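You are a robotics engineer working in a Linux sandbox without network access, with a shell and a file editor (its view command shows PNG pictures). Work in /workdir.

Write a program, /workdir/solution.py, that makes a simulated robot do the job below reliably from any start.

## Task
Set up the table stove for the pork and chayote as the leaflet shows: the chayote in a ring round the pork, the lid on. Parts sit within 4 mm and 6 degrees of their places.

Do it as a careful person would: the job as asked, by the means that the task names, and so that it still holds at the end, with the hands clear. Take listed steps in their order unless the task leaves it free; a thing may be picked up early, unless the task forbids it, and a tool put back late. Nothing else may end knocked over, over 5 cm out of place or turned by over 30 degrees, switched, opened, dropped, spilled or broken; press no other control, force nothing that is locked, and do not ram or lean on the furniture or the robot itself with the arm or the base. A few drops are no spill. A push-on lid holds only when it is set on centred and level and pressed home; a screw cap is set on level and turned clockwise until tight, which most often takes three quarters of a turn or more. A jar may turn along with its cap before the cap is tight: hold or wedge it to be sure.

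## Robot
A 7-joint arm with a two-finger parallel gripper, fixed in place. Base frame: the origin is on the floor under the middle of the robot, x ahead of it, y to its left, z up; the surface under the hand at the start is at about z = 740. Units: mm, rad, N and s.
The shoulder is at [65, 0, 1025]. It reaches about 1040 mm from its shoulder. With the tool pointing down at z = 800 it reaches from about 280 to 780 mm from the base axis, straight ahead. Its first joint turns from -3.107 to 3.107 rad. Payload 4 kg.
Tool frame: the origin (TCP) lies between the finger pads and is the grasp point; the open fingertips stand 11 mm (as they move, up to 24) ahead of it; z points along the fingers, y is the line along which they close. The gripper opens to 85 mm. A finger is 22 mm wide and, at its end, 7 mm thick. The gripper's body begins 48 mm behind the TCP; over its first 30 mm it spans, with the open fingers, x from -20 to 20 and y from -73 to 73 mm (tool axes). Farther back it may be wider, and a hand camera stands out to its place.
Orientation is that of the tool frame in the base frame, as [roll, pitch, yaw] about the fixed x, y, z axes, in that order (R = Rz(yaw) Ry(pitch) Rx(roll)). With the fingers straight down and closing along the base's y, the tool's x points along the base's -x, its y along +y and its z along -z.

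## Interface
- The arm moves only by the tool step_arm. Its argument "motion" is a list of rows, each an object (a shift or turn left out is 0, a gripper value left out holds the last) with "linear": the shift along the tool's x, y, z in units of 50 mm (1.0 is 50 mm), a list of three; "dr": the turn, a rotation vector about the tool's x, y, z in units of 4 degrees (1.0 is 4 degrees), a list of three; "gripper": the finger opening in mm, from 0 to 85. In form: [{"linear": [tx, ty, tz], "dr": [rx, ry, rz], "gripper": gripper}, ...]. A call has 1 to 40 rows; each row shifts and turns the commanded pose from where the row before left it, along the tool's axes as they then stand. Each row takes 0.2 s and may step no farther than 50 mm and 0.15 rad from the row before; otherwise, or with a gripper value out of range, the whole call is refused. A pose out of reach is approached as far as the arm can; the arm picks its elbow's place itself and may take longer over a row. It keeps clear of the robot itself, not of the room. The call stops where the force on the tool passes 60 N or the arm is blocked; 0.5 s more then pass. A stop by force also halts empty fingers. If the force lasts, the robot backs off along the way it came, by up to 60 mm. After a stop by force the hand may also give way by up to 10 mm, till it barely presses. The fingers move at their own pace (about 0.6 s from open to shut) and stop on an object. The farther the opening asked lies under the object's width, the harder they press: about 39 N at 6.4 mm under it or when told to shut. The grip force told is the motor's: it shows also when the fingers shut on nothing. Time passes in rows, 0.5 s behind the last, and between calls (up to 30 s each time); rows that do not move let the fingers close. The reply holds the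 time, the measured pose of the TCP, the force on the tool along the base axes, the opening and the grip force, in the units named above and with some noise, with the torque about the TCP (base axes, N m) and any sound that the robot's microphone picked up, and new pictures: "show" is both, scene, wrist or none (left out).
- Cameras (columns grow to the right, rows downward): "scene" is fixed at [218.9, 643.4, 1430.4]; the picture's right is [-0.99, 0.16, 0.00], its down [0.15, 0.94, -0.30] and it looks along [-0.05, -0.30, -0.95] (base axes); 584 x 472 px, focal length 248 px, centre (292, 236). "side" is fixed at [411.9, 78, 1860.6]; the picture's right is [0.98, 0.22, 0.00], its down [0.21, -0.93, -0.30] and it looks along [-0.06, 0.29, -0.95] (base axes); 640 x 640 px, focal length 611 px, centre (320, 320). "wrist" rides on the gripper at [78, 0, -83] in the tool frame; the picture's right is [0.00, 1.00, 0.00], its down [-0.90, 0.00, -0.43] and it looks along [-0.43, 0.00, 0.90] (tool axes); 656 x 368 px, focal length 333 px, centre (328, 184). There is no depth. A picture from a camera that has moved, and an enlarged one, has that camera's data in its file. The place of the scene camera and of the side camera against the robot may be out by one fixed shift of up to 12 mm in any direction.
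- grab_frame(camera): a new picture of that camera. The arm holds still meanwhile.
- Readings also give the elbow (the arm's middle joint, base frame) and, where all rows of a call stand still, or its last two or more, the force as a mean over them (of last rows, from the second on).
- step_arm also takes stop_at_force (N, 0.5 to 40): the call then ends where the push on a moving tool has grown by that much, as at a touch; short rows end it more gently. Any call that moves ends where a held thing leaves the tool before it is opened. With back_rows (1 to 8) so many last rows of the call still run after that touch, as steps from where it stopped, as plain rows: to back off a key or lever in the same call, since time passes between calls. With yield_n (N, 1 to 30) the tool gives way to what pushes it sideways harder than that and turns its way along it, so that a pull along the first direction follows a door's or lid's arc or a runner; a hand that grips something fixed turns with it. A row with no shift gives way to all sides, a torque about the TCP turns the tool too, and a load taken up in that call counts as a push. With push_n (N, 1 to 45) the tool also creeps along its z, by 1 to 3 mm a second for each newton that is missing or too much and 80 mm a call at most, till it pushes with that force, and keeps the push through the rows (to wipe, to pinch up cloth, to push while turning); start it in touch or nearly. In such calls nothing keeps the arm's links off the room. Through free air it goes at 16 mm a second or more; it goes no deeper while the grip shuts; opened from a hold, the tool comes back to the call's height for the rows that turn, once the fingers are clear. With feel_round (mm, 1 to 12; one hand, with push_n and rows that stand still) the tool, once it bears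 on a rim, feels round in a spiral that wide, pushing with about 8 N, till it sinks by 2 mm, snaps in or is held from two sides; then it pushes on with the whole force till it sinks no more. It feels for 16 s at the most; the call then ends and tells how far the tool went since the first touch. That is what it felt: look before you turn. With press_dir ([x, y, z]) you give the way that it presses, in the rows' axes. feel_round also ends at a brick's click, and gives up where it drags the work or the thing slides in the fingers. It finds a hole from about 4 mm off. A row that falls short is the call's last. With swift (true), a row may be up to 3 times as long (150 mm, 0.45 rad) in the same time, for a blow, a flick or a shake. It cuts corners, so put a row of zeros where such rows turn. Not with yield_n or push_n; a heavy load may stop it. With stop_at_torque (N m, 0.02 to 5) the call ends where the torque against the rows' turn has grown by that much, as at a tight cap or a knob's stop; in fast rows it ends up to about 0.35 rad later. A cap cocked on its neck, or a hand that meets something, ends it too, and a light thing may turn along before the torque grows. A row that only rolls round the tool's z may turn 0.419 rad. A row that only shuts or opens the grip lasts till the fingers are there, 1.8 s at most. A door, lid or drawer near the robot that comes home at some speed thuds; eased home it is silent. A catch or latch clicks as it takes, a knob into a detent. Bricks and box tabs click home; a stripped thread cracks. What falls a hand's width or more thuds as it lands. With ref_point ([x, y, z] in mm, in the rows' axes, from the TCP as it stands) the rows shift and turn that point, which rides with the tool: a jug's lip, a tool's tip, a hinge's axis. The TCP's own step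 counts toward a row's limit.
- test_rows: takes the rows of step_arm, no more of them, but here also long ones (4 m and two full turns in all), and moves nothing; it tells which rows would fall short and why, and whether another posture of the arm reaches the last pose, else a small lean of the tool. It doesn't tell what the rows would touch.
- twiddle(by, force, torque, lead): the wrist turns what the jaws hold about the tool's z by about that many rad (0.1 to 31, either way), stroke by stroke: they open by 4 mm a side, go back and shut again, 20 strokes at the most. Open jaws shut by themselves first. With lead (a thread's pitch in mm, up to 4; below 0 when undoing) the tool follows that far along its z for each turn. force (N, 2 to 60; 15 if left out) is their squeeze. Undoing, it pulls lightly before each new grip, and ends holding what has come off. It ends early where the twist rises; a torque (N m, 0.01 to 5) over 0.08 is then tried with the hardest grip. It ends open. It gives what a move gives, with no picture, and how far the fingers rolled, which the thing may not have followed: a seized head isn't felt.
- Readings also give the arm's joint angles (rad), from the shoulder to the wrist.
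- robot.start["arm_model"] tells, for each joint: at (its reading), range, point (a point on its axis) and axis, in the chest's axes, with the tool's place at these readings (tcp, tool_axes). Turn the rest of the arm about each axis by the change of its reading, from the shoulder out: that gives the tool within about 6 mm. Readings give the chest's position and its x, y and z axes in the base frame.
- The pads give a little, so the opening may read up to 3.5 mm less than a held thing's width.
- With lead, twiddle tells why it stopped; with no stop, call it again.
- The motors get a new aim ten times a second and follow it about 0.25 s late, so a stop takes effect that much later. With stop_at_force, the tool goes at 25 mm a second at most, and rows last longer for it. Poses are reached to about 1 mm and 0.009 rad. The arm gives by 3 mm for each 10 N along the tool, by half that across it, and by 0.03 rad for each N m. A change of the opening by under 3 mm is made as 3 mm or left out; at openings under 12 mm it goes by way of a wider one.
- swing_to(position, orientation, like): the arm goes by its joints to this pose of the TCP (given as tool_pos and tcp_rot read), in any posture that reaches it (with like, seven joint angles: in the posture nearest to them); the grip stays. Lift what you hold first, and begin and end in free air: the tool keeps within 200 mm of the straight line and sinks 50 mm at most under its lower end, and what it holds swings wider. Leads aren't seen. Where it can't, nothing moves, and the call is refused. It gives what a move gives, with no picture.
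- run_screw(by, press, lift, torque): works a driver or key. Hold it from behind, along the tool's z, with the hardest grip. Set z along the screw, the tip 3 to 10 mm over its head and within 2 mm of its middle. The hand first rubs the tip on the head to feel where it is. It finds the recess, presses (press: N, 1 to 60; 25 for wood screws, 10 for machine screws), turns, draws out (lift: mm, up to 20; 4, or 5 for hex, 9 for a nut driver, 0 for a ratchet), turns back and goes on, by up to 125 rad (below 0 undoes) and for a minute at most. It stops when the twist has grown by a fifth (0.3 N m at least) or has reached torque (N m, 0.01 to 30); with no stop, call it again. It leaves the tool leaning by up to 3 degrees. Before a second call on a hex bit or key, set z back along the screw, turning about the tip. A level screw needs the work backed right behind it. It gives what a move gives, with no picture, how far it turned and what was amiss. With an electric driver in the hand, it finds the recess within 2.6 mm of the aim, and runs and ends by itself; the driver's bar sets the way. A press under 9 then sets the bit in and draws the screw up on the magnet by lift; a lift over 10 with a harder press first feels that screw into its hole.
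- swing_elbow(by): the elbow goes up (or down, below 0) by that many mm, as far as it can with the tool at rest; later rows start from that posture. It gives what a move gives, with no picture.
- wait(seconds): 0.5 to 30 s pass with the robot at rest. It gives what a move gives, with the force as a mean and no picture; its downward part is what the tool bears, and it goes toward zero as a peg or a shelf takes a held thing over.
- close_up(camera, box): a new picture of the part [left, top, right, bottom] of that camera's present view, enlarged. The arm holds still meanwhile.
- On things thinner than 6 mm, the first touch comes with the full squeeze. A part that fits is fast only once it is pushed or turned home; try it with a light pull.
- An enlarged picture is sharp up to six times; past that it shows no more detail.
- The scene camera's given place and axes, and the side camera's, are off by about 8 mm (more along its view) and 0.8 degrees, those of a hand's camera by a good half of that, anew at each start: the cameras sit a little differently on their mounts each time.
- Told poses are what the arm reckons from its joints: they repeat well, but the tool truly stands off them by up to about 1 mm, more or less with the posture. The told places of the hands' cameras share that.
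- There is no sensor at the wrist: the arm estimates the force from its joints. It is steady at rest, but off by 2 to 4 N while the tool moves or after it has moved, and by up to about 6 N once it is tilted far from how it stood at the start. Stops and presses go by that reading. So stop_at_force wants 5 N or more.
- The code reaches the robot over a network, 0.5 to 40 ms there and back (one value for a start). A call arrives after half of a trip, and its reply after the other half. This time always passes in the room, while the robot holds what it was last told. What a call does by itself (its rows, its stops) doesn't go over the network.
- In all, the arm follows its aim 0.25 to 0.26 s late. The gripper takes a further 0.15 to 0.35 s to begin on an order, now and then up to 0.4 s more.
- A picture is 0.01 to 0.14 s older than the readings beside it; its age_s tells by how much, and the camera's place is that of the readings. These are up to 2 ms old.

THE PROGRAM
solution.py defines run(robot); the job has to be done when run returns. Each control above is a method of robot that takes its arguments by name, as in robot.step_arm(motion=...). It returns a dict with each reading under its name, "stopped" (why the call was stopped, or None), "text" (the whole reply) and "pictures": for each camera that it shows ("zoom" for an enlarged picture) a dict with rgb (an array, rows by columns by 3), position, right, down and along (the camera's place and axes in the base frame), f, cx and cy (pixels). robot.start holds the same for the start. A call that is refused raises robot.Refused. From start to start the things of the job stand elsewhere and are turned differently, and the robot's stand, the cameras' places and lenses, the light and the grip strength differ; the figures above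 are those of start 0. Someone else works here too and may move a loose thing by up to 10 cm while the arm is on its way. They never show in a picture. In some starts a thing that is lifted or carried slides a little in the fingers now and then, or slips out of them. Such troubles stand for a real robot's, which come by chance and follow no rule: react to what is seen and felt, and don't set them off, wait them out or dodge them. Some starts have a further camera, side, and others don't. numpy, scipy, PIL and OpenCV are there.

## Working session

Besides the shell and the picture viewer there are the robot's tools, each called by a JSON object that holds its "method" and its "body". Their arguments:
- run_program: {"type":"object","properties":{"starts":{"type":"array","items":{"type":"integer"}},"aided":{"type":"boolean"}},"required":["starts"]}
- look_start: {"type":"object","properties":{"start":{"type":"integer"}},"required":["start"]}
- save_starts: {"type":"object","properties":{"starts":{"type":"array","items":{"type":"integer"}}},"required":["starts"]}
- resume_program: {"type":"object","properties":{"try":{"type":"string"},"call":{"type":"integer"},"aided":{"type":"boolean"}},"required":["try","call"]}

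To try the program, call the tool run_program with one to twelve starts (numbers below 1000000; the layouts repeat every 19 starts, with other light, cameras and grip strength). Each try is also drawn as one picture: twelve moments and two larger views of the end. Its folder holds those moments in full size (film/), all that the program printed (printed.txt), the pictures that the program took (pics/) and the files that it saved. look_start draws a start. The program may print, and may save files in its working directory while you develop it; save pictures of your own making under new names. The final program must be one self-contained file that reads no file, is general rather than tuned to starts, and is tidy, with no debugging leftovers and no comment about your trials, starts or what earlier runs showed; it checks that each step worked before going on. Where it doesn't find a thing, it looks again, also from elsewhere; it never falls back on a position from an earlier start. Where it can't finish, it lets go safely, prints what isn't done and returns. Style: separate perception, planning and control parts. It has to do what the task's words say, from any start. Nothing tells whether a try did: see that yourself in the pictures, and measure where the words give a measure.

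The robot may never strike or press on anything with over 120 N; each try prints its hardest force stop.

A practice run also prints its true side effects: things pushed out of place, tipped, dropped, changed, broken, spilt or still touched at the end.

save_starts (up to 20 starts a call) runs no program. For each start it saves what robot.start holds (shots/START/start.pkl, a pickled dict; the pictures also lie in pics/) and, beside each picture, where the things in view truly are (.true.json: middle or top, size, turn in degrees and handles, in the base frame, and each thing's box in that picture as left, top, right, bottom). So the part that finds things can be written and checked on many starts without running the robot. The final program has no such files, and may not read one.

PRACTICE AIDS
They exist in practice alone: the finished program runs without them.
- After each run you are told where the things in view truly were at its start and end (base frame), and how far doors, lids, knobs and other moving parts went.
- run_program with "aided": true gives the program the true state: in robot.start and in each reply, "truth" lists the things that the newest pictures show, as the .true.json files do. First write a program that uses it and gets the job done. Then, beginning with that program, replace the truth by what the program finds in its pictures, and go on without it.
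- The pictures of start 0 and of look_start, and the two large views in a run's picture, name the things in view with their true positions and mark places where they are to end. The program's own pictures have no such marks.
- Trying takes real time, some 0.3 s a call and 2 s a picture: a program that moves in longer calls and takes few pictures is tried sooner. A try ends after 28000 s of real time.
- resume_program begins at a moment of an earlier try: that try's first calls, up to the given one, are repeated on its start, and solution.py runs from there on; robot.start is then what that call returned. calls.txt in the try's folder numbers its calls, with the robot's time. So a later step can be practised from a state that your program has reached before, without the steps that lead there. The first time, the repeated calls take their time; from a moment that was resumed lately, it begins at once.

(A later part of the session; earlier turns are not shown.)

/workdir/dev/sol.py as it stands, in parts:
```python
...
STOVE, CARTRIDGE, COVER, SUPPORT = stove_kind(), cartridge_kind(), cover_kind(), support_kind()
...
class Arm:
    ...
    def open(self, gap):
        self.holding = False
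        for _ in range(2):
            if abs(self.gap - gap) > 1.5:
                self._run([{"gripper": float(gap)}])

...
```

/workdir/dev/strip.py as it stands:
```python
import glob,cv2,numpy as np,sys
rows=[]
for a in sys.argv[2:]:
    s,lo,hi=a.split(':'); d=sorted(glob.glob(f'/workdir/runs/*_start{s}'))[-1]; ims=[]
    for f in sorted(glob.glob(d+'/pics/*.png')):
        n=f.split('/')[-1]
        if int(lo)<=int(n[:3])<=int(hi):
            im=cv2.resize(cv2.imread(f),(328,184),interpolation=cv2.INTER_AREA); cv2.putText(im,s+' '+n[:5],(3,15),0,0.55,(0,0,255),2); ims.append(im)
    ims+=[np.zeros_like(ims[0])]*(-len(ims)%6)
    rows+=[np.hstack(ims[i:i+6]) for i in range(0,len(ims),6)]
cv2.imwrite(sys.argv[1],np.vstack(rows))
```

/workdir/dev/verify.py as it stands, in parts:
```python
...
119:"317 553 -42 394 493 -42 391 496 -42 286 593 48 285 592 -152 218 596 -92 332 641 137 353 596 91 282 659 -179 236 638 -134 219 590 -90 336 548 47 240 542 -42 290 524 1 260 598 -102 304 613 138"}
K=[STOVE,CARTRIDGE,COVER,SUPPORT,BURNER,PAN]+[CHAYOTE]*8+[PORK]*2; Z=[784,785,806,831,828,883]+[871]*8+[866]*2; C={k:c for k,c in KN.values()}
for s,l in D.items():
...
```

{"method": "run_program", "body": {"starts": [120,121,122,123,128,129,130,134,135,136,137,138], "aided": false}}

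```text
start 120: the program ran to its end; ended at 1215 s after 586 calls; force stops 0; side effects: none; picture: runs/023_start120/film.png
truly, at the start (base frame, mm): table stove middle [372.0, 494.0, 784.0], turned -43.0 degrees; gas cartridge middle [28.0, 543.0, 783.0], turned -43.0 degrees; cartridge cover middle [556.0, 18.0, 782.0], turned -48.0 degrees; stove pan support middle [417.0, 149.0, 771.0], turned -48.0 degrees; brass burner head middle [735.0, 173.0, 758.0], turned -116.0 degrees; small deep pan middle [1.0, 731.0, 781.0], turned -43.0 degrees; raw chayote piece middle [138.0, 458.0, 764.0], turned 46.0 degrees; raw chayote piece middle [68.0, 408.0, 764.0], turned -117.0 degrees; raw chayote piece middle [174.0, 425.0, 764.0], turned 38.0 degrees; raw chayote piece middle [129.0, 378.0, 764.0], turned 46.0 degrees; raw chayote piece middle [209.0, 391.0, 764.0], turned 54.0 degrees; raw chayote piece middle [165.0, 345.0, 764.0], turned 38.0 degrees; raw chayote piece middle [244.0, 357.0, 764.0], turned 47.0 degrees; raw chayote piece middle [208.0, 256.0, 764.0], turned 179.0 degrees; pork collar piece middle [279.0, 323.0, 759.0], turned 38.0 degrees; pork collar piece middle [342.0, 292.0, 759.0], turned -42.0 degrees
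truly, at the end (base frame, mm): table stove middle [372.0, 494.0, 784.0], turned -43.0 degrees; gas cartridge middle [447.0, 433.0, 785.0], turned -43.0 degrees; cartridge cover middle [446.0, 436.0, 806.0], turned -43.0 degrees; stove pan support middle [341.0, 533.0, 831.0], turned 47.0 degrees; brass burner head middle [341.0, 534.0, 828.0], turned -68.0 degrees; small deep pan middle [274.0, 536.0, 883.0], turned -93.0 degrees; raw chayote piece middle [296.0, 484.0, 871.0], turned -44.0 degrees; raw chayote piece middle [338.0, 600.0, 871.0], turned -180.0 degrees; raw chayote piece middle [274.0, 531.0, 871.0], turned -90.0 degrees; raw chayote piece middle [408.0, 536.0, 871.0], turned 89.0 degrees; raw chayote piece middle [343.0, 465.0, 871.0], turned 1.0 degrees; raw chayote piece middle [291.0, 578.0, 871.0], turned -134.0 degrees; raw chayote piece middle [388.0, 583.0, 871.0], turned 136.0 degrees; raw chayote piece middle [390.0, 487.0, 871.0], turned 46.0 degrees; pork collar piece middle [359.0, 553.0, 866.0], turned 136.0 degrees; pork collar piece middle [315.0, 539.0, 866.0], turned -104.0 degrees
The stove is set up; each part was measured in its place.

start 121: the program ran to its end; ended at 1235 s after 608 calls; force stops 0; side effects: none; picture: runs/023_start121/film.png
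truly, at the start (base frame, mm): table stove middle [457.0, 526.0, 784.0], turned -50.0 degrees; gas cartridge middle [136.0, 578.0, 783.0], turned -44.0 degrees; cartridge cover middle [673.0, 4.0, 780.0], turned -143.0 degrees; stove pan support middle [504.0, 163.0, 771.0], turned -53.0 degrees; brass burner head middle [820.0, 163.0, 758.0], turned 158.0 degrees; small deep pan middle [111.0, 767.0, 781.0], turned -44.0 degrees; raw chayote piece middle [247.0, 498.0, 764.0], turned 45.0 degrees; raw chayote piece middle [201.0, 452.0, 764.0], turned 53.0 degrees; raw chayote piece middle [281.0, 463.0, 764.0], turned 37.0 degrees; raw chayote piece middle [236.0, 418.0, 764.0], turned 45.0 degrees; raw chayote piece middle [315.0, 429.0, 764.0], turned 53.0 degrees; raw chayote piece middle [270.0, 383.0, 764.0], turned 37.0 degrees; raw chayote piece middle [350.0, 394.0, 764.0], turned 45.0 degrees; raw chayote piece middle [355.0, 255.0, 764.0], turned 0.0 degrees; pork collar piece middle [385.0, 359.0, 759.0], turned 37.0 degrees; pork collar piece middle [297.0, 298.0, 754.0], turned 134.0 degrees
truly, at the end (base frame, mm): table stove middle [457.0, 526.0, 784.0], turned -50.0 degrees; gas cartridge middle [525.0, 458.0, 785.0], turned -50.0 degrees; cartridge cover middle [523.0, 460.0, 806.0], turned -50.0 degrees; stove pan support middle [431.0, 569.0, 831.0], turned 40.0 degrees; brass burner head middle [431.0, 569.0, 828.0], turned -177.0 degrees; small deep pan middle [365.0, 581.0, 883.0], turned -100.0 degrees; raw chayote piece middle [380.0, 525.0, 871.0], turned -50.0 degrees; raw chayote piece middle [483.0, 613.0, 871.0], turned 129.0 degrees; raw chayote piece middle [475.0, 518.0, 871.0], turned 40.0 degrees; raw chayote piece middle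 [438.0, 636.0, 871.0], turned 174.0 degrees; raw chayote piece middle [426.0, 501.0, 871.0], turned -4.0 degrees; raw chayote piece middle [499.0, 564.0, 871.0], turned 83.0 degrees; raw chayote piece middle [364.0, 575.0, 871.0], turned -95.0 degrees; raw chayote piece middle [389.0, 620.0, 871.0], turned -142.0 degrees; pork collar piece middle [452.0, 587.0, 866.0], turned 130.0 degrees; pork collar piece middle [436.0, 541.0, 866.0], turned 11.0 degrees
The stove is set up; each part was measured in its place.

start 122: the program ran to its end; ended at 1143 s after 573 calls; force stops 0; side effects: none; picture: runs/023_start122/film.png
truly, at the start (base frame, mm): table stove middle [430.0, 571.0, 784.0], turned -39.0 degrees; gas cartridge middle [210.0, 602.0, 773.0], turned -51.0 degrees; cartridge cover middle [620.0, 103.0, 782.0], turned -43.0 degrees; stove pan support middle [469.0, 220.0, 771.0], turned -43.0 degrees; brass burner head middle [810.0, 253.0, 758.0], turned 52.0 degrees; small deep pan middle [55.0, 814.0, 781.0], turned -45.0 degrees; raw chayote piece middle [217.0, 537.0, 764.0], turned 42.0 degrees; raw chayote piece middle [169.0, 494.0, 764.0], turned 50.0 degrees; raw chayote piece middle [249.0, 500.0, 764.0], turned 34.0 degrees; raw chayote piece middle [202.0, 457.0, 764.0], turned 42.0 degrees; raw chayote piece middle [282.0, 464.0, 764.0], turned 50.0 degrees; raw chayote piece middle [234.0, 421.0, 764.0], turned 34.0 degrees; raw chayote piece middle [314.0, 428.0, 764.0], turned 42.0 degrees; raw chayote piece middle [267.0, 385.0, 764.0], turned 49.0 degrees; pork collar piece middle [347.0, 391.0, 759.0], turned 34.0 degrees; pork collar piece middle [336.0, 304.0, 759.0], turned -98.0 degrees
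truly, at the end (base frame, mm): table stove middle [430.0, 571.0, 784.0], turned -39.0 degrees; gas cartridge middle [510.0, 516.0, 785.0], turned 141.0 degrees; cartridge cover middle [508.0, 517.0, 806.0], turned -39.0 degrees; stove pan support middle [396.0, 607.0, 831.0], turned 51.0 degrees; brass burner head middle [397.0, 608.0, 828.0], turned 89.0 degrees; small deep pan middle [328.0, 605.0, 883.0], turned -89.0 degrees; raw chayote piece middle [352.0, 553.0, 871.0], turned -40.0 degrees; raw chayote piece middle [438.0, 658.0, 871.0], turned 139.0 degrees; raw chayote piece middle [404.0, 539.0, 871.0], turned 7.0 degrees; raw chayote piece middle [389.0, 673.0, 871.0], turned -177.0 degrees; raw chayote piece middle [330.0, 599.0, 871.0], turned -83.0 degrees; raw chayote piece middle [464.0, 614.0, 871.0], turned 95.0 degrees; raw chayote piece middle [450.0, 564.0, 871.0], turned 51.0 degrees; raw chayote piece middle [343.0, 650.0, 871.0], turned -130.0 degrees; pork collar piece middle [414.0, 628.0, 866.0], turned 140.0 degrees; pork collar piece middle [406.0, 581.0, 866.0], turned 20.0 degrees
The stove is set up; each part was measured in its place.

start 123: the program ran to its end; ended at 1409 s after 675 calls; force stops 0; side effects: none; picture: runs/023_start123/film.png
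truly, at the start (base frame, mm): table stove middle [352.0, 582.0, 784.0], turned -43.0 degrees; gas cartridge middle [30.0, 614.0, 783.0], turned -44.0 degrees; cartridge cover middle [548.0, 101.0, 782.0], turned -46.0 degrees; stove pan support middle [399.0, 201.0, 771.0], turned -124.0 degrees; brass burner head middle [731.0, 278.0, 758.0], turned -14.0 degrees; small deep pan middle [6.0, 803.0, 781.0], turned -44.0 degrees; raw chayote piece middle [140.0, 533.0, 764.0], turned 45.0 degrees; raw chayote piece middle [107.0, 448.0, 764.0], turned -94.0 degrees; raw chayote piece middle [175.0, 499.0, 764.0], turned 37.0 degrees; raw chayote piece middle [278.0, 302.0, 764.0], turned -111.0 degrees; raw chayote piece middle [209.0, 464.0, 764.0], turned 53.0 degrees; raw chayote piece middle [164.0, 419.0, 764.0], turned 37.0 degrees; raw chayote piece middle [244.0, 429.0, 764.0], turned 45.0 degrees; raw chayote piece middle [199.0, 384.0, 764.0], turned 53.0 degrees; pork collar piece middle [278.0, 394.0, 759.0], turned 37.0 degrees; pork collar piece middle [222.0, 333.0, 759.0], turned -117.0 degrees
truly, at the end (base frame, mm): table stove middle [352.0, 582.0, 784.0], turned -44.0 degrees; gas cartridge middle [427.0, 522.0, 785.0], turned -44.0 degrees; cartridge cover middle [424.0, 523.0, 806.0], turned -43.0 degrees; stove pan support middle [322.0, 623.0, 831.0], turned -44.0 degrees; brass burner head middle [321.0, 622.0, 828.0], turned 18.0 degrees; small deep pan middle [254.0, 626.0, 883.0], turned -93.0 degrees; raw chayote piece middle [273.0, 668.0, 871.0], turned -136.0 degrees; raw chayote piece middle [318.0, 689.0, 871.0], turned -180.0 degrees; raw chayote piece middle [253.0, 621.0, 871.0], turned -90.0 degrees; raw chayote piece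 middle [367.0, 671.0, 871.0], turned 135.0 degrees; raw chayote piece middle [275.0, 573.0, 871.0], turned -43.0 degrees; raw chayote piece middle [388.0, 624.0, 871.0], turned 90.0 degrees; raw chayote piece middle [325.0, 555.0, 871.0], turned 2.0 degrees; raw chayote piece middle [371.0, 576.0, 871.0], turned 46.0 degrees; pork collar piece middle [295.0, 629.0, 866.0], turned -104.0 degrees; pork collar piece middle [340.0, 642.0, 866.0], turned 136.0 degrees
The stove is set up; each part was measured in its place.

start 128: the program ran to its end; ended at 1393 s after 703 calls; force stops 0; side effects: none; picture: runs/023_start128/film.png
truly, at the start (base frame, mm): table stove middle [420.0, 590.0, 784.0], turned -45.0 degrees; gas cartridge middle [113.0, 614.0, 783.0], turned -43.0 degrees; cartridge cover middle [595.0, 76.0, 780.0], turned -157.0 degrees; stove pan support middle [478.0, 245.0, 771.0], turned -45.0 degrees; brass burner head middle [747.0, 255.0, 758.0], turned 42.0 degrees; small deep pan middle [85.0, 802.0, 781.0], turned -43.0 degrees; raw chayote piece middle [211.0, 533.0, 764.0], turned 45.0 degrees; raw chayote piece middle [166.0, 488.0, 764.0], turned 53.0 degrees; raw chayote piece middle [246.0, 499.0, 764.0], turned 37.0 degrees; raw chayote piece middle [200.0, 453.0, 764.0], turned 45.0 degrees; raw chayote piece middle [280.0, 464.0, 764.0], turned 53.0 degrees; raw chayote piece middle [254.0, 406.0, 764.0], turned -38.0 degrees; raw chayote piece middle [315.0, 429.0, 764.0], turned 45.0 degrees; raw chayote piece middle [346.0, 263.0, 759.0], turned 48.0 degrees; pork collar piece middle [349.0, 394.0, 759.0], turned 37.0 degrees; pork collar piece middle [268.0, 327.0, 755.0], turned 43.0 degrees
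truly, at the end (base frame, mm): table stove middle [420.0, 590.0, 784.0], turned -45.0 degrees; gas cartridge middle [494.0, 528.0, 785.0], turned -45.0 degrees; cartridge cover middle [492.0, 529.0, 806.0], turned -44.0 degrees; stove pan support middle [392.0, 629.0, 831.0], turned 45.0 degrees; brass burner head middle [390.0, 630.0, 828.0], turned 87.0 degrees; small deep pan middle [324.0, 635.0, 883.0], turned -95.0 degrees; raw chayote piece middle [344.0, 677.0, 871.0], turned -137.0 degrees; raw chayote piece middle [439.0, 677.0, 871.0], turned 132.0 degrees; raw chayote piece middle [323.0, 628.0, 871.0], turned -88.0 degrees; raw chayote piece middle [458.0, 630.0, 871.0], turned 88.0 degrees; raw chayote piece middle [392.0, 562.0, 871.0], turned 2.0 degrees; raw chayote piece middle [391.0, 697.0, 871.0], turned 177.0 degrees; raw chayote piece middle [439.0, 582.0, 871.0], turned 43.0 degrees; raw chayote piece middle [343.0, 581.0, 871.0], turned -44.0 degrees; pork collar piece middle [411.0, 648.0, 866.0], turned 134.0 degrees; pork collar piece middle [399.0, 603.0, 866.0], turned 15.0 degrees
The stove is set up; each part was measured in its place.

start 129: the program ran to its end; ended at 1415 s after 701 calls; force stops 1, the hardest at 60 N; side effects: none; picture: runs/023_start129/film.png
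truly, at the start (base frame, mm): table stove middle [553.0, 51.0, 784.0], turned -92.0 degrees; gas cartridge middle [350.0, 312.0, 783.0], turned -92.0 degrees; cartridge cover middle [336.0, -451.0, 780.0], turned 29.0 degrees; stove pan support middle [361.0, -215.0, 771.0], turned -90.0 degrees; brass burner head middle [480.0, -428.0, 758.0], turned 172.0 degrees; small deep pan middle [584.0, 469.0, 781.0], turned 173.0 degrees; raw chayote piece middle [376.0, 178.0, 764.0], turned 0.0 degrees; raw chayote piece middle [312.0, 178.0, 764.0], turned 8.0 degrees; raw chayote piece middle [376.0, 129.0, 764.0], turned -8.0 degrees; raw chayote piece middle [246.0, -93.0, 753.0], turned -94.0 degrees; raw chayote piece middle [376.0, 80.0, 764.0], turned 8.0 degrees; raw chayote piece middle [304.0, 104.0, 764.0], turned 112.0 degrees; raw chayote piece middle [376.0, 31.0, 764.0], turned 0.0 degrees; raw chayote piece middle [265.0, 35.0, 759.0], turned -83.0 degrees; pork collar piece middle [376.0, -18.0, 759.0], turned -8.0 degrees; pork collar piece middle [312.0, -18.0, 759.0], turned 0.0 degrees
truly, at the end (base frame, mm): table stove middle [553.0, 51.0, 784.0], turned -92.0 degrees; gas cartridge middle [557.0, -45.0, 785.0], turned -92.0 degrees; cartridge cover middle [557.0, -44.0, 806.0], turned -92.0 degrees; stove pan support middle [562.0, 100.0, 831.0], turned -2.0 degrees; brass burner head middle [562.0, 100.0, 828.0], turned -126.0 degrees; small deep pan middle [521.0, 154.0, 883.0], turned -142.0 degrees; raw chayote piece middle [567.0, 167.0, 871.0], turned 177.0 degrees; raw chayote piece middle [612.0, 146.0, 871.0], turned 131.0 degrees; raw chayote piece middle [561.0, 32.0, 871.0], turned 0.0 degrees; raw chayote piece middle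 [497.0, 101.0, 871.0], turned -94.0 degrees; raw chayote piece middle [517.0, 150.0, 871.0], turned -138.0 degrees; raw chayote piece middle [610.0, 51.0, 871.0], turned 42.0 degrees; raw chayote piece middle [632.0, 99.0, 871.0], turned 89.0 degrees; raw chayote piece middle [513.0, 53.0, 871.0], turned -50.0 degrees; pork collar piece middle [590.0, 99.0, 866.0], turned 88.0 degrees; pork collar piece middle [548.0, 78.0, 866.0], turned -33.0 degrees
The stove is set up; each part was measured in its place.

start 130: the program ran to its end; ended at 1548 s after 754 calls; force stops 0; side effects: none; picture: runs/023_start130/film.png
truly, at the start (base frame, mm): table stove middle [571.0, 251.0, 784.0], turned -90.0 degrees; gas cartridge middle [358.0, 524.0, 783.0], turned -91.0 degrees; cartridge cover middle [399.0, -245.0, 782.0], turned -92.0 degrees; stove pan support middle [291.0, -29.0, 771.0], turned -96.0 degrees; brass burner head middle [564.0, -245.0, 758.0], turned -10.0 degrees; small deep pan middle [637.0, 640.0, 781.0], turned 79.0 degrees; raw chayote piece middle [381.0, 374.0, 764.0], turned 3.0 degrees; raw chayote piece middle [318.0, 381.0, 764.0], turned -161.0 degrees; raw chayote piece middle [384.0, 325.0, 764.0], turned -5.0 degrees; raw chayote piece middle [320.0, 322.0, 764.0], turned 3.0 degrees; raw chayote piece middle [386.0, 276.0, 764.0], turned 11.0 degrees; raw chayote piece middle [322.0, 273.0, 764.0], turned -5.0 degrees; raw chayote piece middle [389.0, 228.0, 764.0], turned 3.0 degrees; raw chayote piece middle [332.0, 183.0, 764.0], turned -85.0 degrees; pork collar piece middle [391.0, 179.0, 759.0], turned -5.0 degrees; pork collar piece middle [310.0, 124.0, 759.0], turned 61.0 degrees
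truly, at the end (base frame, mm): table stove middle [571.0, 251.0, 784.0], turned -90.0 degrees; gas cartridge middle [578.0, 155.0, 785.0], turned -90.0 degrees; cartridge cover middle [578.0, 157.0, 806.0], turned -90.0 degrees; stove pan support middle [578.0, 301.0, 831.0], turned 90.0 degrees; brass burner head middle [579.0, 300.0, 828.0], turned 28.0 degrees; small deep pan middle [534.0, 352.0, 883.0], turned -140.0 degrees; raw chayote piece middle [530.0, 347.0, 871.0], turned -137.0 degrees; raw chayote piece middle [627.0, 349.0, 871.0], turned 134.0 degrees; raw chayote piece middle [530.0, 252.0, 871.0], turned -46.0 degrees; raw chayote piece middle [578.0, 367.0, 871.0], turned 179.0 degrees; raw chayote piece middle [511.0, 300.0, 871.0], turned -92.0 degrees; raw chayote piece middle [579.0, 232.0, 871.0], turned -1.0 degrees; raw chayote piece middle [647.0, 300.0, 871.0], turned 90.0 degrees; raw chayote piece middle [626.0, 254.0, 871.0], turned 44.0 degrees; pork collar piece middle [605.0, 300.0, 866.0], turned 89.0 degrees; pork collar piece middle [565.0, 323.0, 866.0], turned -151.0 degrees
The stove is set up; each part was measured in its place.

start 134: the program ran to its end; ended at 1132 s after 552 calls; force stops 0; side effects: none; picture: runs/023_start134/film.png
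truly, at the start (base frame, mm): table stove middle [544.0, 230.0, 784.0], turned -89.0 degrees; gas cartridge middle [352.0, 468.0, 783.0], turned -90.0 degrees; cartridge cover middle [418.0, -306.0, 782.0], turned 101.0 degrees; stove pan support middle [361.0, -65.0, 771.0], turned -90.0 degrees; brass burner head middle [609.0, -289.0, 758.0], turned -19.0 degrees; small deep pan middle [470.0, 616.0, 781.0], turned -90.0 degrees; raw chayote piece middle [376.0, 328.0, 764.0], turned 0.0 degrees; raw chayote piece middle [312.0, 328.0, 764.0], turned 8.0 degrees; raw chayote piece middle [376.0, 279.0, 764.0], turned -8.0 degrees; raw chayote piece middle [312.0, 279.0, 764.0], turned 0.0 degrees; raw chayote piece middle [376.0, 230.0, 764.0], turned 8.0 degrees; raw chayote piece middle [312.0, 230.0, 764.0], turned -8.0 degrees; raw chayote piece middle [376.0, 181.0, 764.0], turned 0.0 degrees; raw chayote piece middle [312.0, 181.0, 764.0], turned 8.0 degrees; pork collar piece middle [307.0, 78.0, 759.0], turned 46.0 degrees; pork collar piece middle [312.0, 132.0, 759.0], turned 0.0 degrees
truly, at the end (base frame, mm): table stove middle [544.0, 230.0, 784.0], turned -89.0 degrees; gas cartridge middle [552.0, 135.0, 785.0], turned -89.0 degrees; cartridge cover middle [553.0, 137.0, 806.0], turned -89.0 degrees; stove pan support middle [551.0, 280.0, 831.0], turned -90.0 degrees; brass burner head middle [551.0, 280.0, 828.0], turned 12.0 degrees; small deep pan middle [507.0, 331.0, 883.0], turned -140.0 degrees; raw chayote piece middle [504.0, 325.0, 871.0], turned -136.0 degrees; raw chayote piece middle [597.0, 328.0, 871.0], turned 133.0 degrees; raw chayote piece middle [484.0, 279.0, 871.0], turned -91.0 degrees; raw chayote piece middle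 [600.0, 233.0, 871.0], turned 44.0 degrees; raw chayote piece middle [503.0, 231.0, 871.0], turned -42.0 degrees; raw chayote piece middle [550.0, 347.0, 871.0], turned 179.0 degrees; raw chayote piece middle [620.0, 281.0, 871.0], turned 91.0 degrees; raw chayote piece middle [552.0, 211.0, 871.0], turned -1.0 degrees; pork collar piece middle [537.0, 256.0, 866.0], turned -31.0 degrees; pork collar piece middle [578.0, 280.0, 866.0], turned 90.0 degrees
The stove is set up; each part was measured in its place.

start 135: the program ran to its end; ended at 1268 s after 613 calls; force stops 0; side effects: none; picture: runs/023_start135/film.png
truly, at the start (base frame, mm): table stove middle [434.0, 568.0, 784.0], turned -42.0 degrees; gas cartridge middle [90.0, 608.0, 783.0], turned -44.0 degrees; cartridge cover middle [709.0, 124.0, 782.0], turned -45.0 degrees; stove pan support middle [434.0, 216.0, 771.0], turned -45.0 degrees; brass burner head middle [809.0, 286.0, 758.0], turned -32.0 degrees; small deep pan middle [66.0, 797.0, 781.0], turned -44.0 degrees; raw chayote piece middle [211.0, 533.0, 764.0], turned 45.0 degrees; raw chayote piece middle [315.0, 276.0, 761.0], turned -16.0 degrees; raw chayote piece middle [246.0, 499.0, 764.0], turned 37.0 degrees; raw chayote piece middle [200.0, 453.0, 764.0], turned 45.0 degrees; raw chayote piece middle [167.0, 498.0, 764.0], turned -34.0 degrees; raw chayote piece middle [235.0, 419.0, 764.0], turned 37.0 degrees; raw chayote piece middle [351.0, 461.0, 760.0], turned -134.0 degrees; raw chayote piece middle [269.0, 384.0, 764.0], turned 53.0 degrees; pork collar piece middle [349.0, 394.0, 759.0], turned 37.0 degrees; pork collar piece middle [304.0, 349.0, 759.0], turned 45.0 degrees
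truly, at the end (base frame, mm): table stove middle [434.0, 568.0, 784.0], turned -42.0 degrees; gas cartridge middle [509.0, 509.0, 785.0], turned -42.0 degrees; cartridge cover middle [508.0, 511.0, 806.0], turned -42.0 degrees; stove pan support middle [402.0, 606.0, 831.0], turned 48.0 degrees; brass burner head middle [402.0, 607.0, 828.0], turned -16.0 degrees; small deep pan middle [334.0, 608.0, 883.0], turned -93.0 degrees; raw chayote piece middle [405.0, 538.0, 871.0], turned 1.0 degrees; raw chayote piece middle [357.0, 556.0, 871.0], turned -43.0 degrees; raw chayote piece middle [334.0, 603.0, 871.0], turned -88.0 degrees; raw chayote piece middle [470.0, 608.0, 871.0], turned 91.0 degrees; raw chayote piece middle [398.0, 673.0, 871.0], turned -180.0 degrees; raw chayote piece middle [352.0, 651.0, 871.0], turned -134.0 degrees; raw chayote piece middle [447.0, 655.0, 871.0], turned 134.0 degrees; raw chayote piece middle [452.0, 561.0, 871.0], turned 46.0 degrees; pork collar piece middle [410.0, 580.0, 866.0], turned 17.0 degrees; pork collar piece middle [420.0, 625.0, 866.0], turned 138.0 degrees
The stove is set up; each part was measured in its place.

start 136: the program ran to its end; ended at 1260 s after 614 calls; force stops 0; side effects: none; picture: runs/023_start136/film.png
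truly, at the start (base frame, mm): table stove middle [568.0, 111.0, 784.0], turned -90.0 degrees; gas cartridge middle [361.0, 369.0, 783.0], turned -86.0 degrees; cartridge cover middle [451.0, -411.0, 779.0], turned -174.0 degrees; stove pan support middle [355.0, -161.0, 771.0], turned -89.0 degrees; brass burner head middle [587.0, -409.0, 756.0], turned 59.0 degrees; small deep pan middle [469.0, 525.0, 781.0], turned -86.0 degrees; raw chayote piece middle [360.0, 232.0, 764.0], turned 1.0 degrees; raw chayote piece middle [296.0, 231.0, 764.0], turned 9.0 degrees; raw chayote piece middle [382.0, 164.0, 764.0], turned 94.0 degrees; raw chayote piece middle [297.0, 182.0, 764.0], turned 2.0 degrees; raw chayote piece middle [370.0, -51.0, 764.0], turned -170.0 degrees; raw chayote piece middle [298.0, 133.0, 764.0], turned -6.0 degrees; raw chayote piece middle [364.0, 86.0, 764.0], turned 2.0 degrees; raw chayote piece middle [300.0, 84.0, 764.0], turned 9.0 degrees; pork collar piece middle [364.0, 37.0, 759.0], turned -7.0 degrees; pork collar piece middle [300.0, 35.0, 759.0], turned 2.0 degrees
truly, at the end (base frame, mm): table stove middle [568.0, 111.0, 784.0], turned -90.0 degrees; gas cartridge middle [574.0, 16.0, 785.0], turned -90.0 degrees; cartridge cover middle [575.0, 6.0, 806.0], turned -90.0 degrees; stove pan support middle [576.0, 161.0, 831.0], turned 0.0 degrees; brass burner head middle [576.0, 161.0, 828.0], turned 151.0 degrees; small deep pan middle [533.0, 215.0, 883.0], turned -140.0 degrees; raw chayote piece middle [624.0, 210.0, 871.0], turned 134.0 degrees; raw chayote piece middle [624.0, 115.0, 871.0], turned 43.0 degrees; raw chayote piece middle [577.0, 229.0, 871.0], turned 179.0 degrees; raw chayote piece middle [577.0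, 94.0, 871.0], turned -2.0 degrees; raw chayote piece middle [643.0, 161.0, 871.0], turned 88.0 degrees; raw chayote piece middle [529.0, 208.0, 871.0], turned -137.0 degrees; raw chayote piece middle [528.0, 114.0, 871.0], turned -43.0 degrees; raw chayote piece middle [510.0, 161.0, 871.0], turned -91.0 degrees; pork collar piece middle [603.0, 161.0, 866.0], turned 90.0 degrees; pork collar piece middle [562.0, 139.0, 866.0], turned -31.0 degrees
The stove is set up; each part was measured in its place.

start 137: the program ran to its end; ended at 1224 s after 595 calls; force stops 0; side effects: none; picture: runs/023_start137/film.png
truly, at the start (base frame, mm): table stove middle [350.0, 491.0, 784.0], turned -44.0 degrees; gas cartridge middle [161.0, 588.0, 783.0], turned -49.0 degrees; cartridge cover middle [554.0, 52.0, 782.0], turned -45.0 degrees; stove pan support middle [392.0, 141.0, 771.0], turned 78.0 degrees; brass burner head middle [788.0, 213.0, 758.0], turned -85.0 degrees; small deep pan middle [26.0, 733.0, 781.0], turned -45.0 degrees; raw chayote piece middle [140.0, 462.0, 764.0], turned 45.0 degrees; raw chayote piece middle [95.0, 417.0, 764.0], turned 53.0 degrees; raw chayote piece middle [175.0, 428.0, 764.0], turned 37.0 degrees; raw chayote piece middle [130.0, 383.0, 764.0], turned 45.0 degrees; raw chayote piece middle [209.0, 393.0, 764.0], turned 53.0 degrees; raw chayote piece middle [256.0, 226.0, 764.0], turned 102.0 degrees; raw chayote piece middle [244.0, 359.0, 764.0], turned 45.0 degrees; raw chayote piece middle [158.0, 318.0, 764.0], turned -135.0 degrees; pork collar piece middle [278.0, 324.0, 759.0], turned 37.0 degrees; pork collar piece middle [222.0, 302.0, 759.0], turned 157.0 degrees
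truly, at the end (base frame, mm): table stove middle [350.0, 491.0, 784.0], turned -44.0 degrees; gas cartridge middle [425.0, 429.0, 785.0], turned -44.0 degrees; cartridge cover middle [423.0, 432.0, 806.0], turned -44.0 degrees; stove pan support middle [319.0, 532.0, 831.0], turned 136.0 degrees; brass burner head middle [320.0, 531.0, 828.0], turned -54.0 degrees; small deep pan middle [253.0, 537.0, 883.0], turned -94.0 degrees; raw chayote piece middle [273.0, 483.0, 871.0], turned -45.0 degrees; raw chayote piece middle [388.0, 533.0, 871.0], turned 90.0 degrees; raw chayote piece middle [253.0, 531.0, 871.0], turned -92.0 degrees; raw chayote piece middle [273.0, 579.0, 871.0], turned -135.0 degrees; raw chayote piece middle [320.0, 465.0, 871.0], turned -1.0 degrees; raw chayote piece middle [368.0, 582.0, 871.0], turned 136.0 degrees; raw chayote piece middle [368.0, 485.0, 871.0], turned 47.0 degrees; raw chayote piece middle [319.0, 600.0, 871.0], turned -179.0 degrees; pork collar piece middle [339.0, 551.0, 866.0], turned 135.0 degrees; pork collar piece middle [329.0, 507.0, 866.0], turned 15.0 degrees
The stove is set up; each part was measured in its place.

start 138: the program ran to its end; ended at 1345 s after 653 calls; force stops 0; side effects: none; picture: runs/023_start138/film.png
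truly, at the start (base frame, mm): table stove middle [317.0, 553.0, 784.0], turned -42.0 degrees; gas cartridge middle [174.0, 714.0, 783.0], turned -47.0 degrees; cartridge cover middle [554.0, 64.0, 782.0], turned -53.0 degrees; stove pan support middle [374.0, 158.0, 771.0], turned -10.0 degrees; brass burner head middle [673.0, 153.0, 756.0], turned 112.0 degrees; small deep pan middle [-10.0, 768.0, 781.0], turned -45.0 degrees; raw chayote piece middle [105.0, 498.0, 764.0], turned 45.0 degrees; raw chayote piece middle [60.0, 452.0, 764.0], turned 53.0 degrees; raw chayote piece middle [140.0, 463.0, 764.0], turned 37.0 degrees; raw chayote piece middle [94.0, 418.0, 764.0], turned 45.0 degrees; raw chayote piece middle [174.0, 429.0, 764.0], turned 53.0 degrees; raw chayote piece middle [129.0, 383.0, 764.0], turned 37.0 degrees; raw chayote piece middle [209.0, 394.0, 764.0], turned 45.0 degrees; raw chayote piece middle [163.0, 349.0, 764.0], turned 53.0 degrees; pork collar piece middle [322.0, 343.0, 753.0], turned 134.0 degrees; pork collar piece middle [274.0, 312.0, 759.0], turned -116.0 degrees
truly, at the end (base frame, mm): table stove middle [317.0, 553.0, 784.0], turned -42.0 degrees; gas cartridge middle [392.0, 493.0, 785.0], turned -42.0 degrees; cartridge cover middle [390.0, 496.0, 806.0], turned -42.0 degrees; stove pan support middle [284.0, 593.0, 831.0], turned 48.0 degrees; brass burner head middle [284.0, 592.0, 828.0], turned -156.0 degrees; small deep pan middle [216.0, 595.0, 883.0], turned -92.0 degrees; raw chayote piece middle [234.0, 637.0, 871.0], turned -133.0 degrees; raw chayote piece middle [328.0, 643.0, 871.0], turned 136.0 degrees; raw chayote piece middle [216.0, 589.0, 871.0], turned -89.0 degrees; raw chayote piece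 middle [280.0, 660.0, 871.0], turned -178.0 degrees; raw chayote piece middle [238.0, 542.0, 871.0], turned -42.0 degrees; raw chayote piece middle [351.0, 598.0, 871.0], turned 92.0 degrees; raw chayote piece middle [287.0, 525.0, 871.0], turned 3.0 degrees; raw chayote piece middle [334.0, 549.0, 871.0], turned 47.0 degrees; pork collar piece middle [257.0, 598.0, 866.0], turned -103.0 degrees; pork collar piece middle [302.0, 614.0, 866.0], turned 138.0 degrees
The stove is set up; each part was measured in its place.
```

```bash
cd /workdir/dev; cp verify.py verify021.py; python - <<'E'
s=open('verify.py').read()
i=s.index('D={'); j=s.index('K=[STOVE')
D='''D={
120:"372 494 -43 447 433 -43 446 436 -43 341 533 47 341 534 -68 274 536 -93 296 484 -44 338 600 -180 274 531 -90 408 536 89 343 465 1 291 578 -134 388 583 136 390 487 46 359 553 136 315 539 -104",
121:"457 526 -50 525 458 -50 523 460 -50 431 569 40 431 569 -177 365 581 -100 380 525 -50 483 613 129 475 518 40 438 636 174 426 501 -4 499 564 83 364 575 -95 389 620 -142 452 587 130 436 541 11",
122:"430 571 -39 510 516 141 508 517 -39 396 607 51 397 608 89 328 605 -89 352 553 -40 438 658 139 404 539 7 389 673 -177 330 599 -83 464 614 95 450 564 51 343 650 -130 414 628 140 406 581 20",
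123:"352 582 -44 427 522 -44 424 523 -43 322 623 -44 321 622 18 254 626 -93 273 668 -136 318 689 -180 253 621 -90 367 671 135 275 573 -43 388 624 90 325 555 2 371 576 46 295 629 -104 340 642 136",
128:"420 590 -45 494 528 -45 492 529 -44 392 629 45 390 630 87 324 635 -95 344 677 -137 439 677 132 323 628 -88 458 630 88 392 562 2 391 697 177 439 582 43 343 581 -44 411 648 134 399 603 15",
129:"553 51 -92 557 -45 -92 557 -44 -92 562 100 -2 562 100 -126 521 154 -142 567 167 177 612 146 131 561 32 0 497 101 -94 517 150 -138 610 51 42 632 99 89 513 53 -50 590 99 88 548 78 -33",
130:"571 251 -90 578 155 -90 578 157 -90 578 301 90 579 300 28 534 352 -140 530 347 -137 627 349 134 530 252 -46 578 367 179 511 300 -92 579 232 -1 647 300 90 626 254 44 605 300 89 565 323 -151",
134:"544 230 -89 552 135 -89 553 137 -89 551 280 -90 551 280 12 507 331 -140 504 325 -136 597 328 133 484 279 -91 600 233 44 503 231 -42 550 347 179 620 281 91 552 211 -1 537 256 -31 578 280 90",
135:"434 568 -42 509 509 -42 508 511 -42 402 606 48 402 607 -16 334 608 -93 405 538 1 357 556 -43 334 603 -88 470 608 91 398 673 -180 352 651 -134 447 655 134 452 561 46 410 580 17 420 625 138",
136:"568 111 -90 574 16 -90 575 6 -90 576 161 0 576 161 151 533 215 -140 624 210 134 624 115 43 577 229 179 577 94 -2 643 161 88 529 208 -137 528 114 -43 510 161 -91 603 161 90 562 139 -31",
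137:"350 491 -44 425 429 -44 423 432 -44 319 532 136 320 531 -54 253 537 -94 273 483 -45 388 533 90 253 531 -92 273 579 -135 320 465 -1 368 582 136 368 485 47 319 600 -179 339 551 135 329 507 15",
138:"317 553 -42 392 493 -42 390 496 -42 284 593 48 284 592 -156 216 595 -92 234 637 -133 328 643 136 216 589 -89 280 660 -178 238 542 -42 351 598 92 287 525 3 334 549 47 257 598 -103 302 614 138"}
'''
open('verify.py','w').write(s[:i]+D+s[j:])
E
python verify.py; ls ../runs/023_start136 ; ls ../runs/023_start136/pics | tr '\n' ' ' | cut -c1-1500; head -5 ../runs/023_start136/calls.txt
```

```text
120 cartr 0.7/0 cover 1.1/0 suppo 0.8/0 head 1.1/0 pan 1.4/0 chayo 2.0/3 pork 1.1/1 | food vs pan 1.6/3
121 cartr 2.4/0 cover 1.2/0 suppo 0.8/0 head 0.8/0 pan 1.3/0 chayo 2.4/2 pork 1.6/1 | food vs pan 1.7/2
122 cartr 1.8/180 cover 1.1/0 suppo 1.0/0 head 1.5/0 pan 1.7/0 chayo 2.6/3 pork 1.9/1 | food vs pan 1.9/3
123 cartr 3.0/0 cover 0.9/1 suppo 1.7/0 head 0.3/0 pan 0.9/1 chayo 3.1/2 pork 0.9/0 | food vs pan 1.5/3
128 cartr 2.5/0 cover 1.0/1 suppo 2.7/0 head 0.5/0 pan 2.0/0 chayo 2.6/3 pork 2.7/1 | food vs pan 1.3/3
129 cartr 1.4/0 cover 1.3/0 suppo 0.8/0 head 0.8/0 pan 0.8/0 chayo 3.6/3 pork 1.5/1 | food vs pan 3.0/3
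130 cartr 1.0/0 cover 0.5/0 suppo 0.0/0 head 1.4/0 pan 0.9/0 chayo 1.9/2 pork 1.5/1 | food vs pan 1.9/2
134 cartr 0.9/0 cover 0.5/0 suppo 0.9/1 head 0.9/0 pan 0.9/1 chayo 3.3/3 pork 1.1/2 | food vs pan 2.6/3
135 cartr 0.9/0 cover 0.4/0 suppo 0.8/0 head 0.6/0 pan 2.2/1 chayo 2.4/4 pork 1.8/1 | food vs pan 2.9/3
136 cartr 1.0/0 cover 11.5/0 suppo 1.0/0 head 1.0/0 pan 2.7/0 chayo 2.7/2 pork 1.5/1 | food vs pan 3.2/2
137 cartr 1.8/0 cover 1.3/0 suppo 1.2/0 head 1.1/0 pan 2.1/0 chayo 3.3/3 pork 3.4/1 | food vs pan 1.6/3
138 cartr 0.4/0 cover 1.2/0 suppo 1.4/0 head 0.6/0 pan 1.5/0 chayo 3.0/2 pork 2.4/1 | food vs pan 1.8/2
calls.txt
film
film.png
pics
printed.txt
solution.py
000_scene.json 000_scene.png 000_side.json 000_side.png 000_wrist.json 000_wrist.png 004_wrist.json 004_wrist.png 006_wrist.json 006_wrist.png 009_wrist.json 009_wrist.png 011_wrist.json 011_wrist.png 013_wrist.json 013_wrist.png 016_wrist.json 016_wrist.png 018_wrist.json 018_wrist.png 022_wrist.json 022_wrist.png 026_wrist.json 026_wrist.png 028_wrist.json 028_wrist.png 030_wrist.json 030_wrist.png 033_wrist.json 033_wrist.png 036_wrist.json 036_wrist.png 038_wrist.json 038_wrist.png 041_wrist.json 041_wrist.png 043_wrist.json 043_wrist.png 046_wrist.json 046_wrist.png 048_wrist.json 048_wrist.png 051_zoom.json 051_zoom.png 053_zoom.json 053_zoom.png 057_zoom.json 057_zoom.png 059_zoom.json 059_zoom.png 061_zoom.json 061_zoom.png 065_zoom.json 065_zoom.png 068_zoom.json 068_zoom.png 072_zoom.json 072_zoom.png 074_zoom.json 074_zoom.png 076_zoom.json 076_zoom.png 079_zoom.json 079_zoom.png 081_zoom.json 081_zoom.png 083_zoom.json 083_zoom.png 085_zoom.json 085_zoom.png 088_zoom.json 088_zoom.png 090_zoom.json 090_zoom.png 092_zoom.json 092_zoom.png 096_zoom.json 096_zoom.png 100_zoom.json 100_zoom.png 102_zoom.json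 102_zoom.png 106_zoom.json 106_zoom.png 109_zoom.json 109_zoom.png 111_zoom.json 111_zoom.png 115_zoom.json 115_zoom.png 118_wrist.json 118_wrist.png 121_wrist.json 121_wrist.png 125_wrist.json 125_wrist.png 134_zoom.json 134_zoom.png 137_zoom.json 137_zoom.png 140_zoom.json 140_zoom.png 143_zoom.json 143_zoom.png 145_zoom.json 145_zoom.png 148_zoom.json 148_zoom.
1 7.5 s swing_to
2 8.9 s step_arm
3 8.9 s grab_frame
4 10.8 s step_arm
5 10.8 s grab_frame
```

View /workdir/runs/023_start136/film.png

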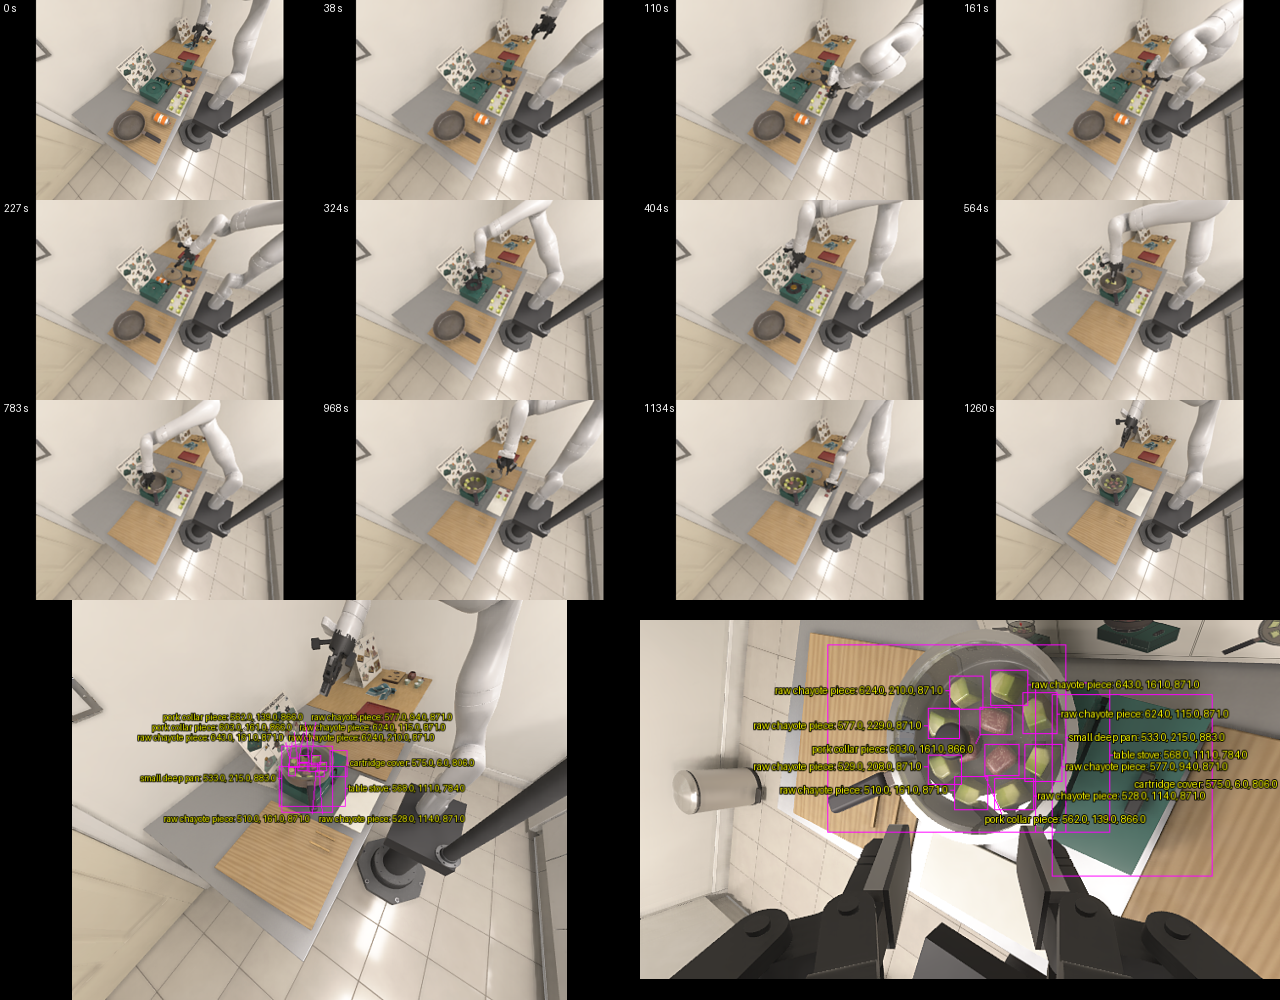

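```bash
cd /workdir/dev; python strip.py /tmp/s.png 136:140:250
```

```text
(no output)
```

View /tmp/s.png

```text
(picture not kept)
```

```bash
cd /workdir/dev; python strip.py /tmp/s.png 136:250:365; sed -n 248,272p ../runs/023_start136/calls.txt | tr '\n' ';'
```

```text
248 493.4 s close_up;249 496.2 s step_arm;250 498.2 s step_arm;251 499.3 s step_arm;252 501.1 s step_arm;253 502.4 s step_arm;254 506.8 s step_arm;255 506.8 s close_up;256 508.8 s step_arm;257 508.9 s close_up;258 511.7 s step_arm;259 511.7 s close_up;260 518.9 s step_arm;261 523.4 s swing_to;262 523.4 s close_up;263 525.1 s step_arm;264 525.1 s close_up;265 529.8 s step_arm;266 533.0 s swing_to;267 533.0 s close_up;268 540.0 s step_arm;269 545.0 s swing_to;270 546.0 s step_arm;271 548.5 s step_arm;272 548.6 s close_up;
```

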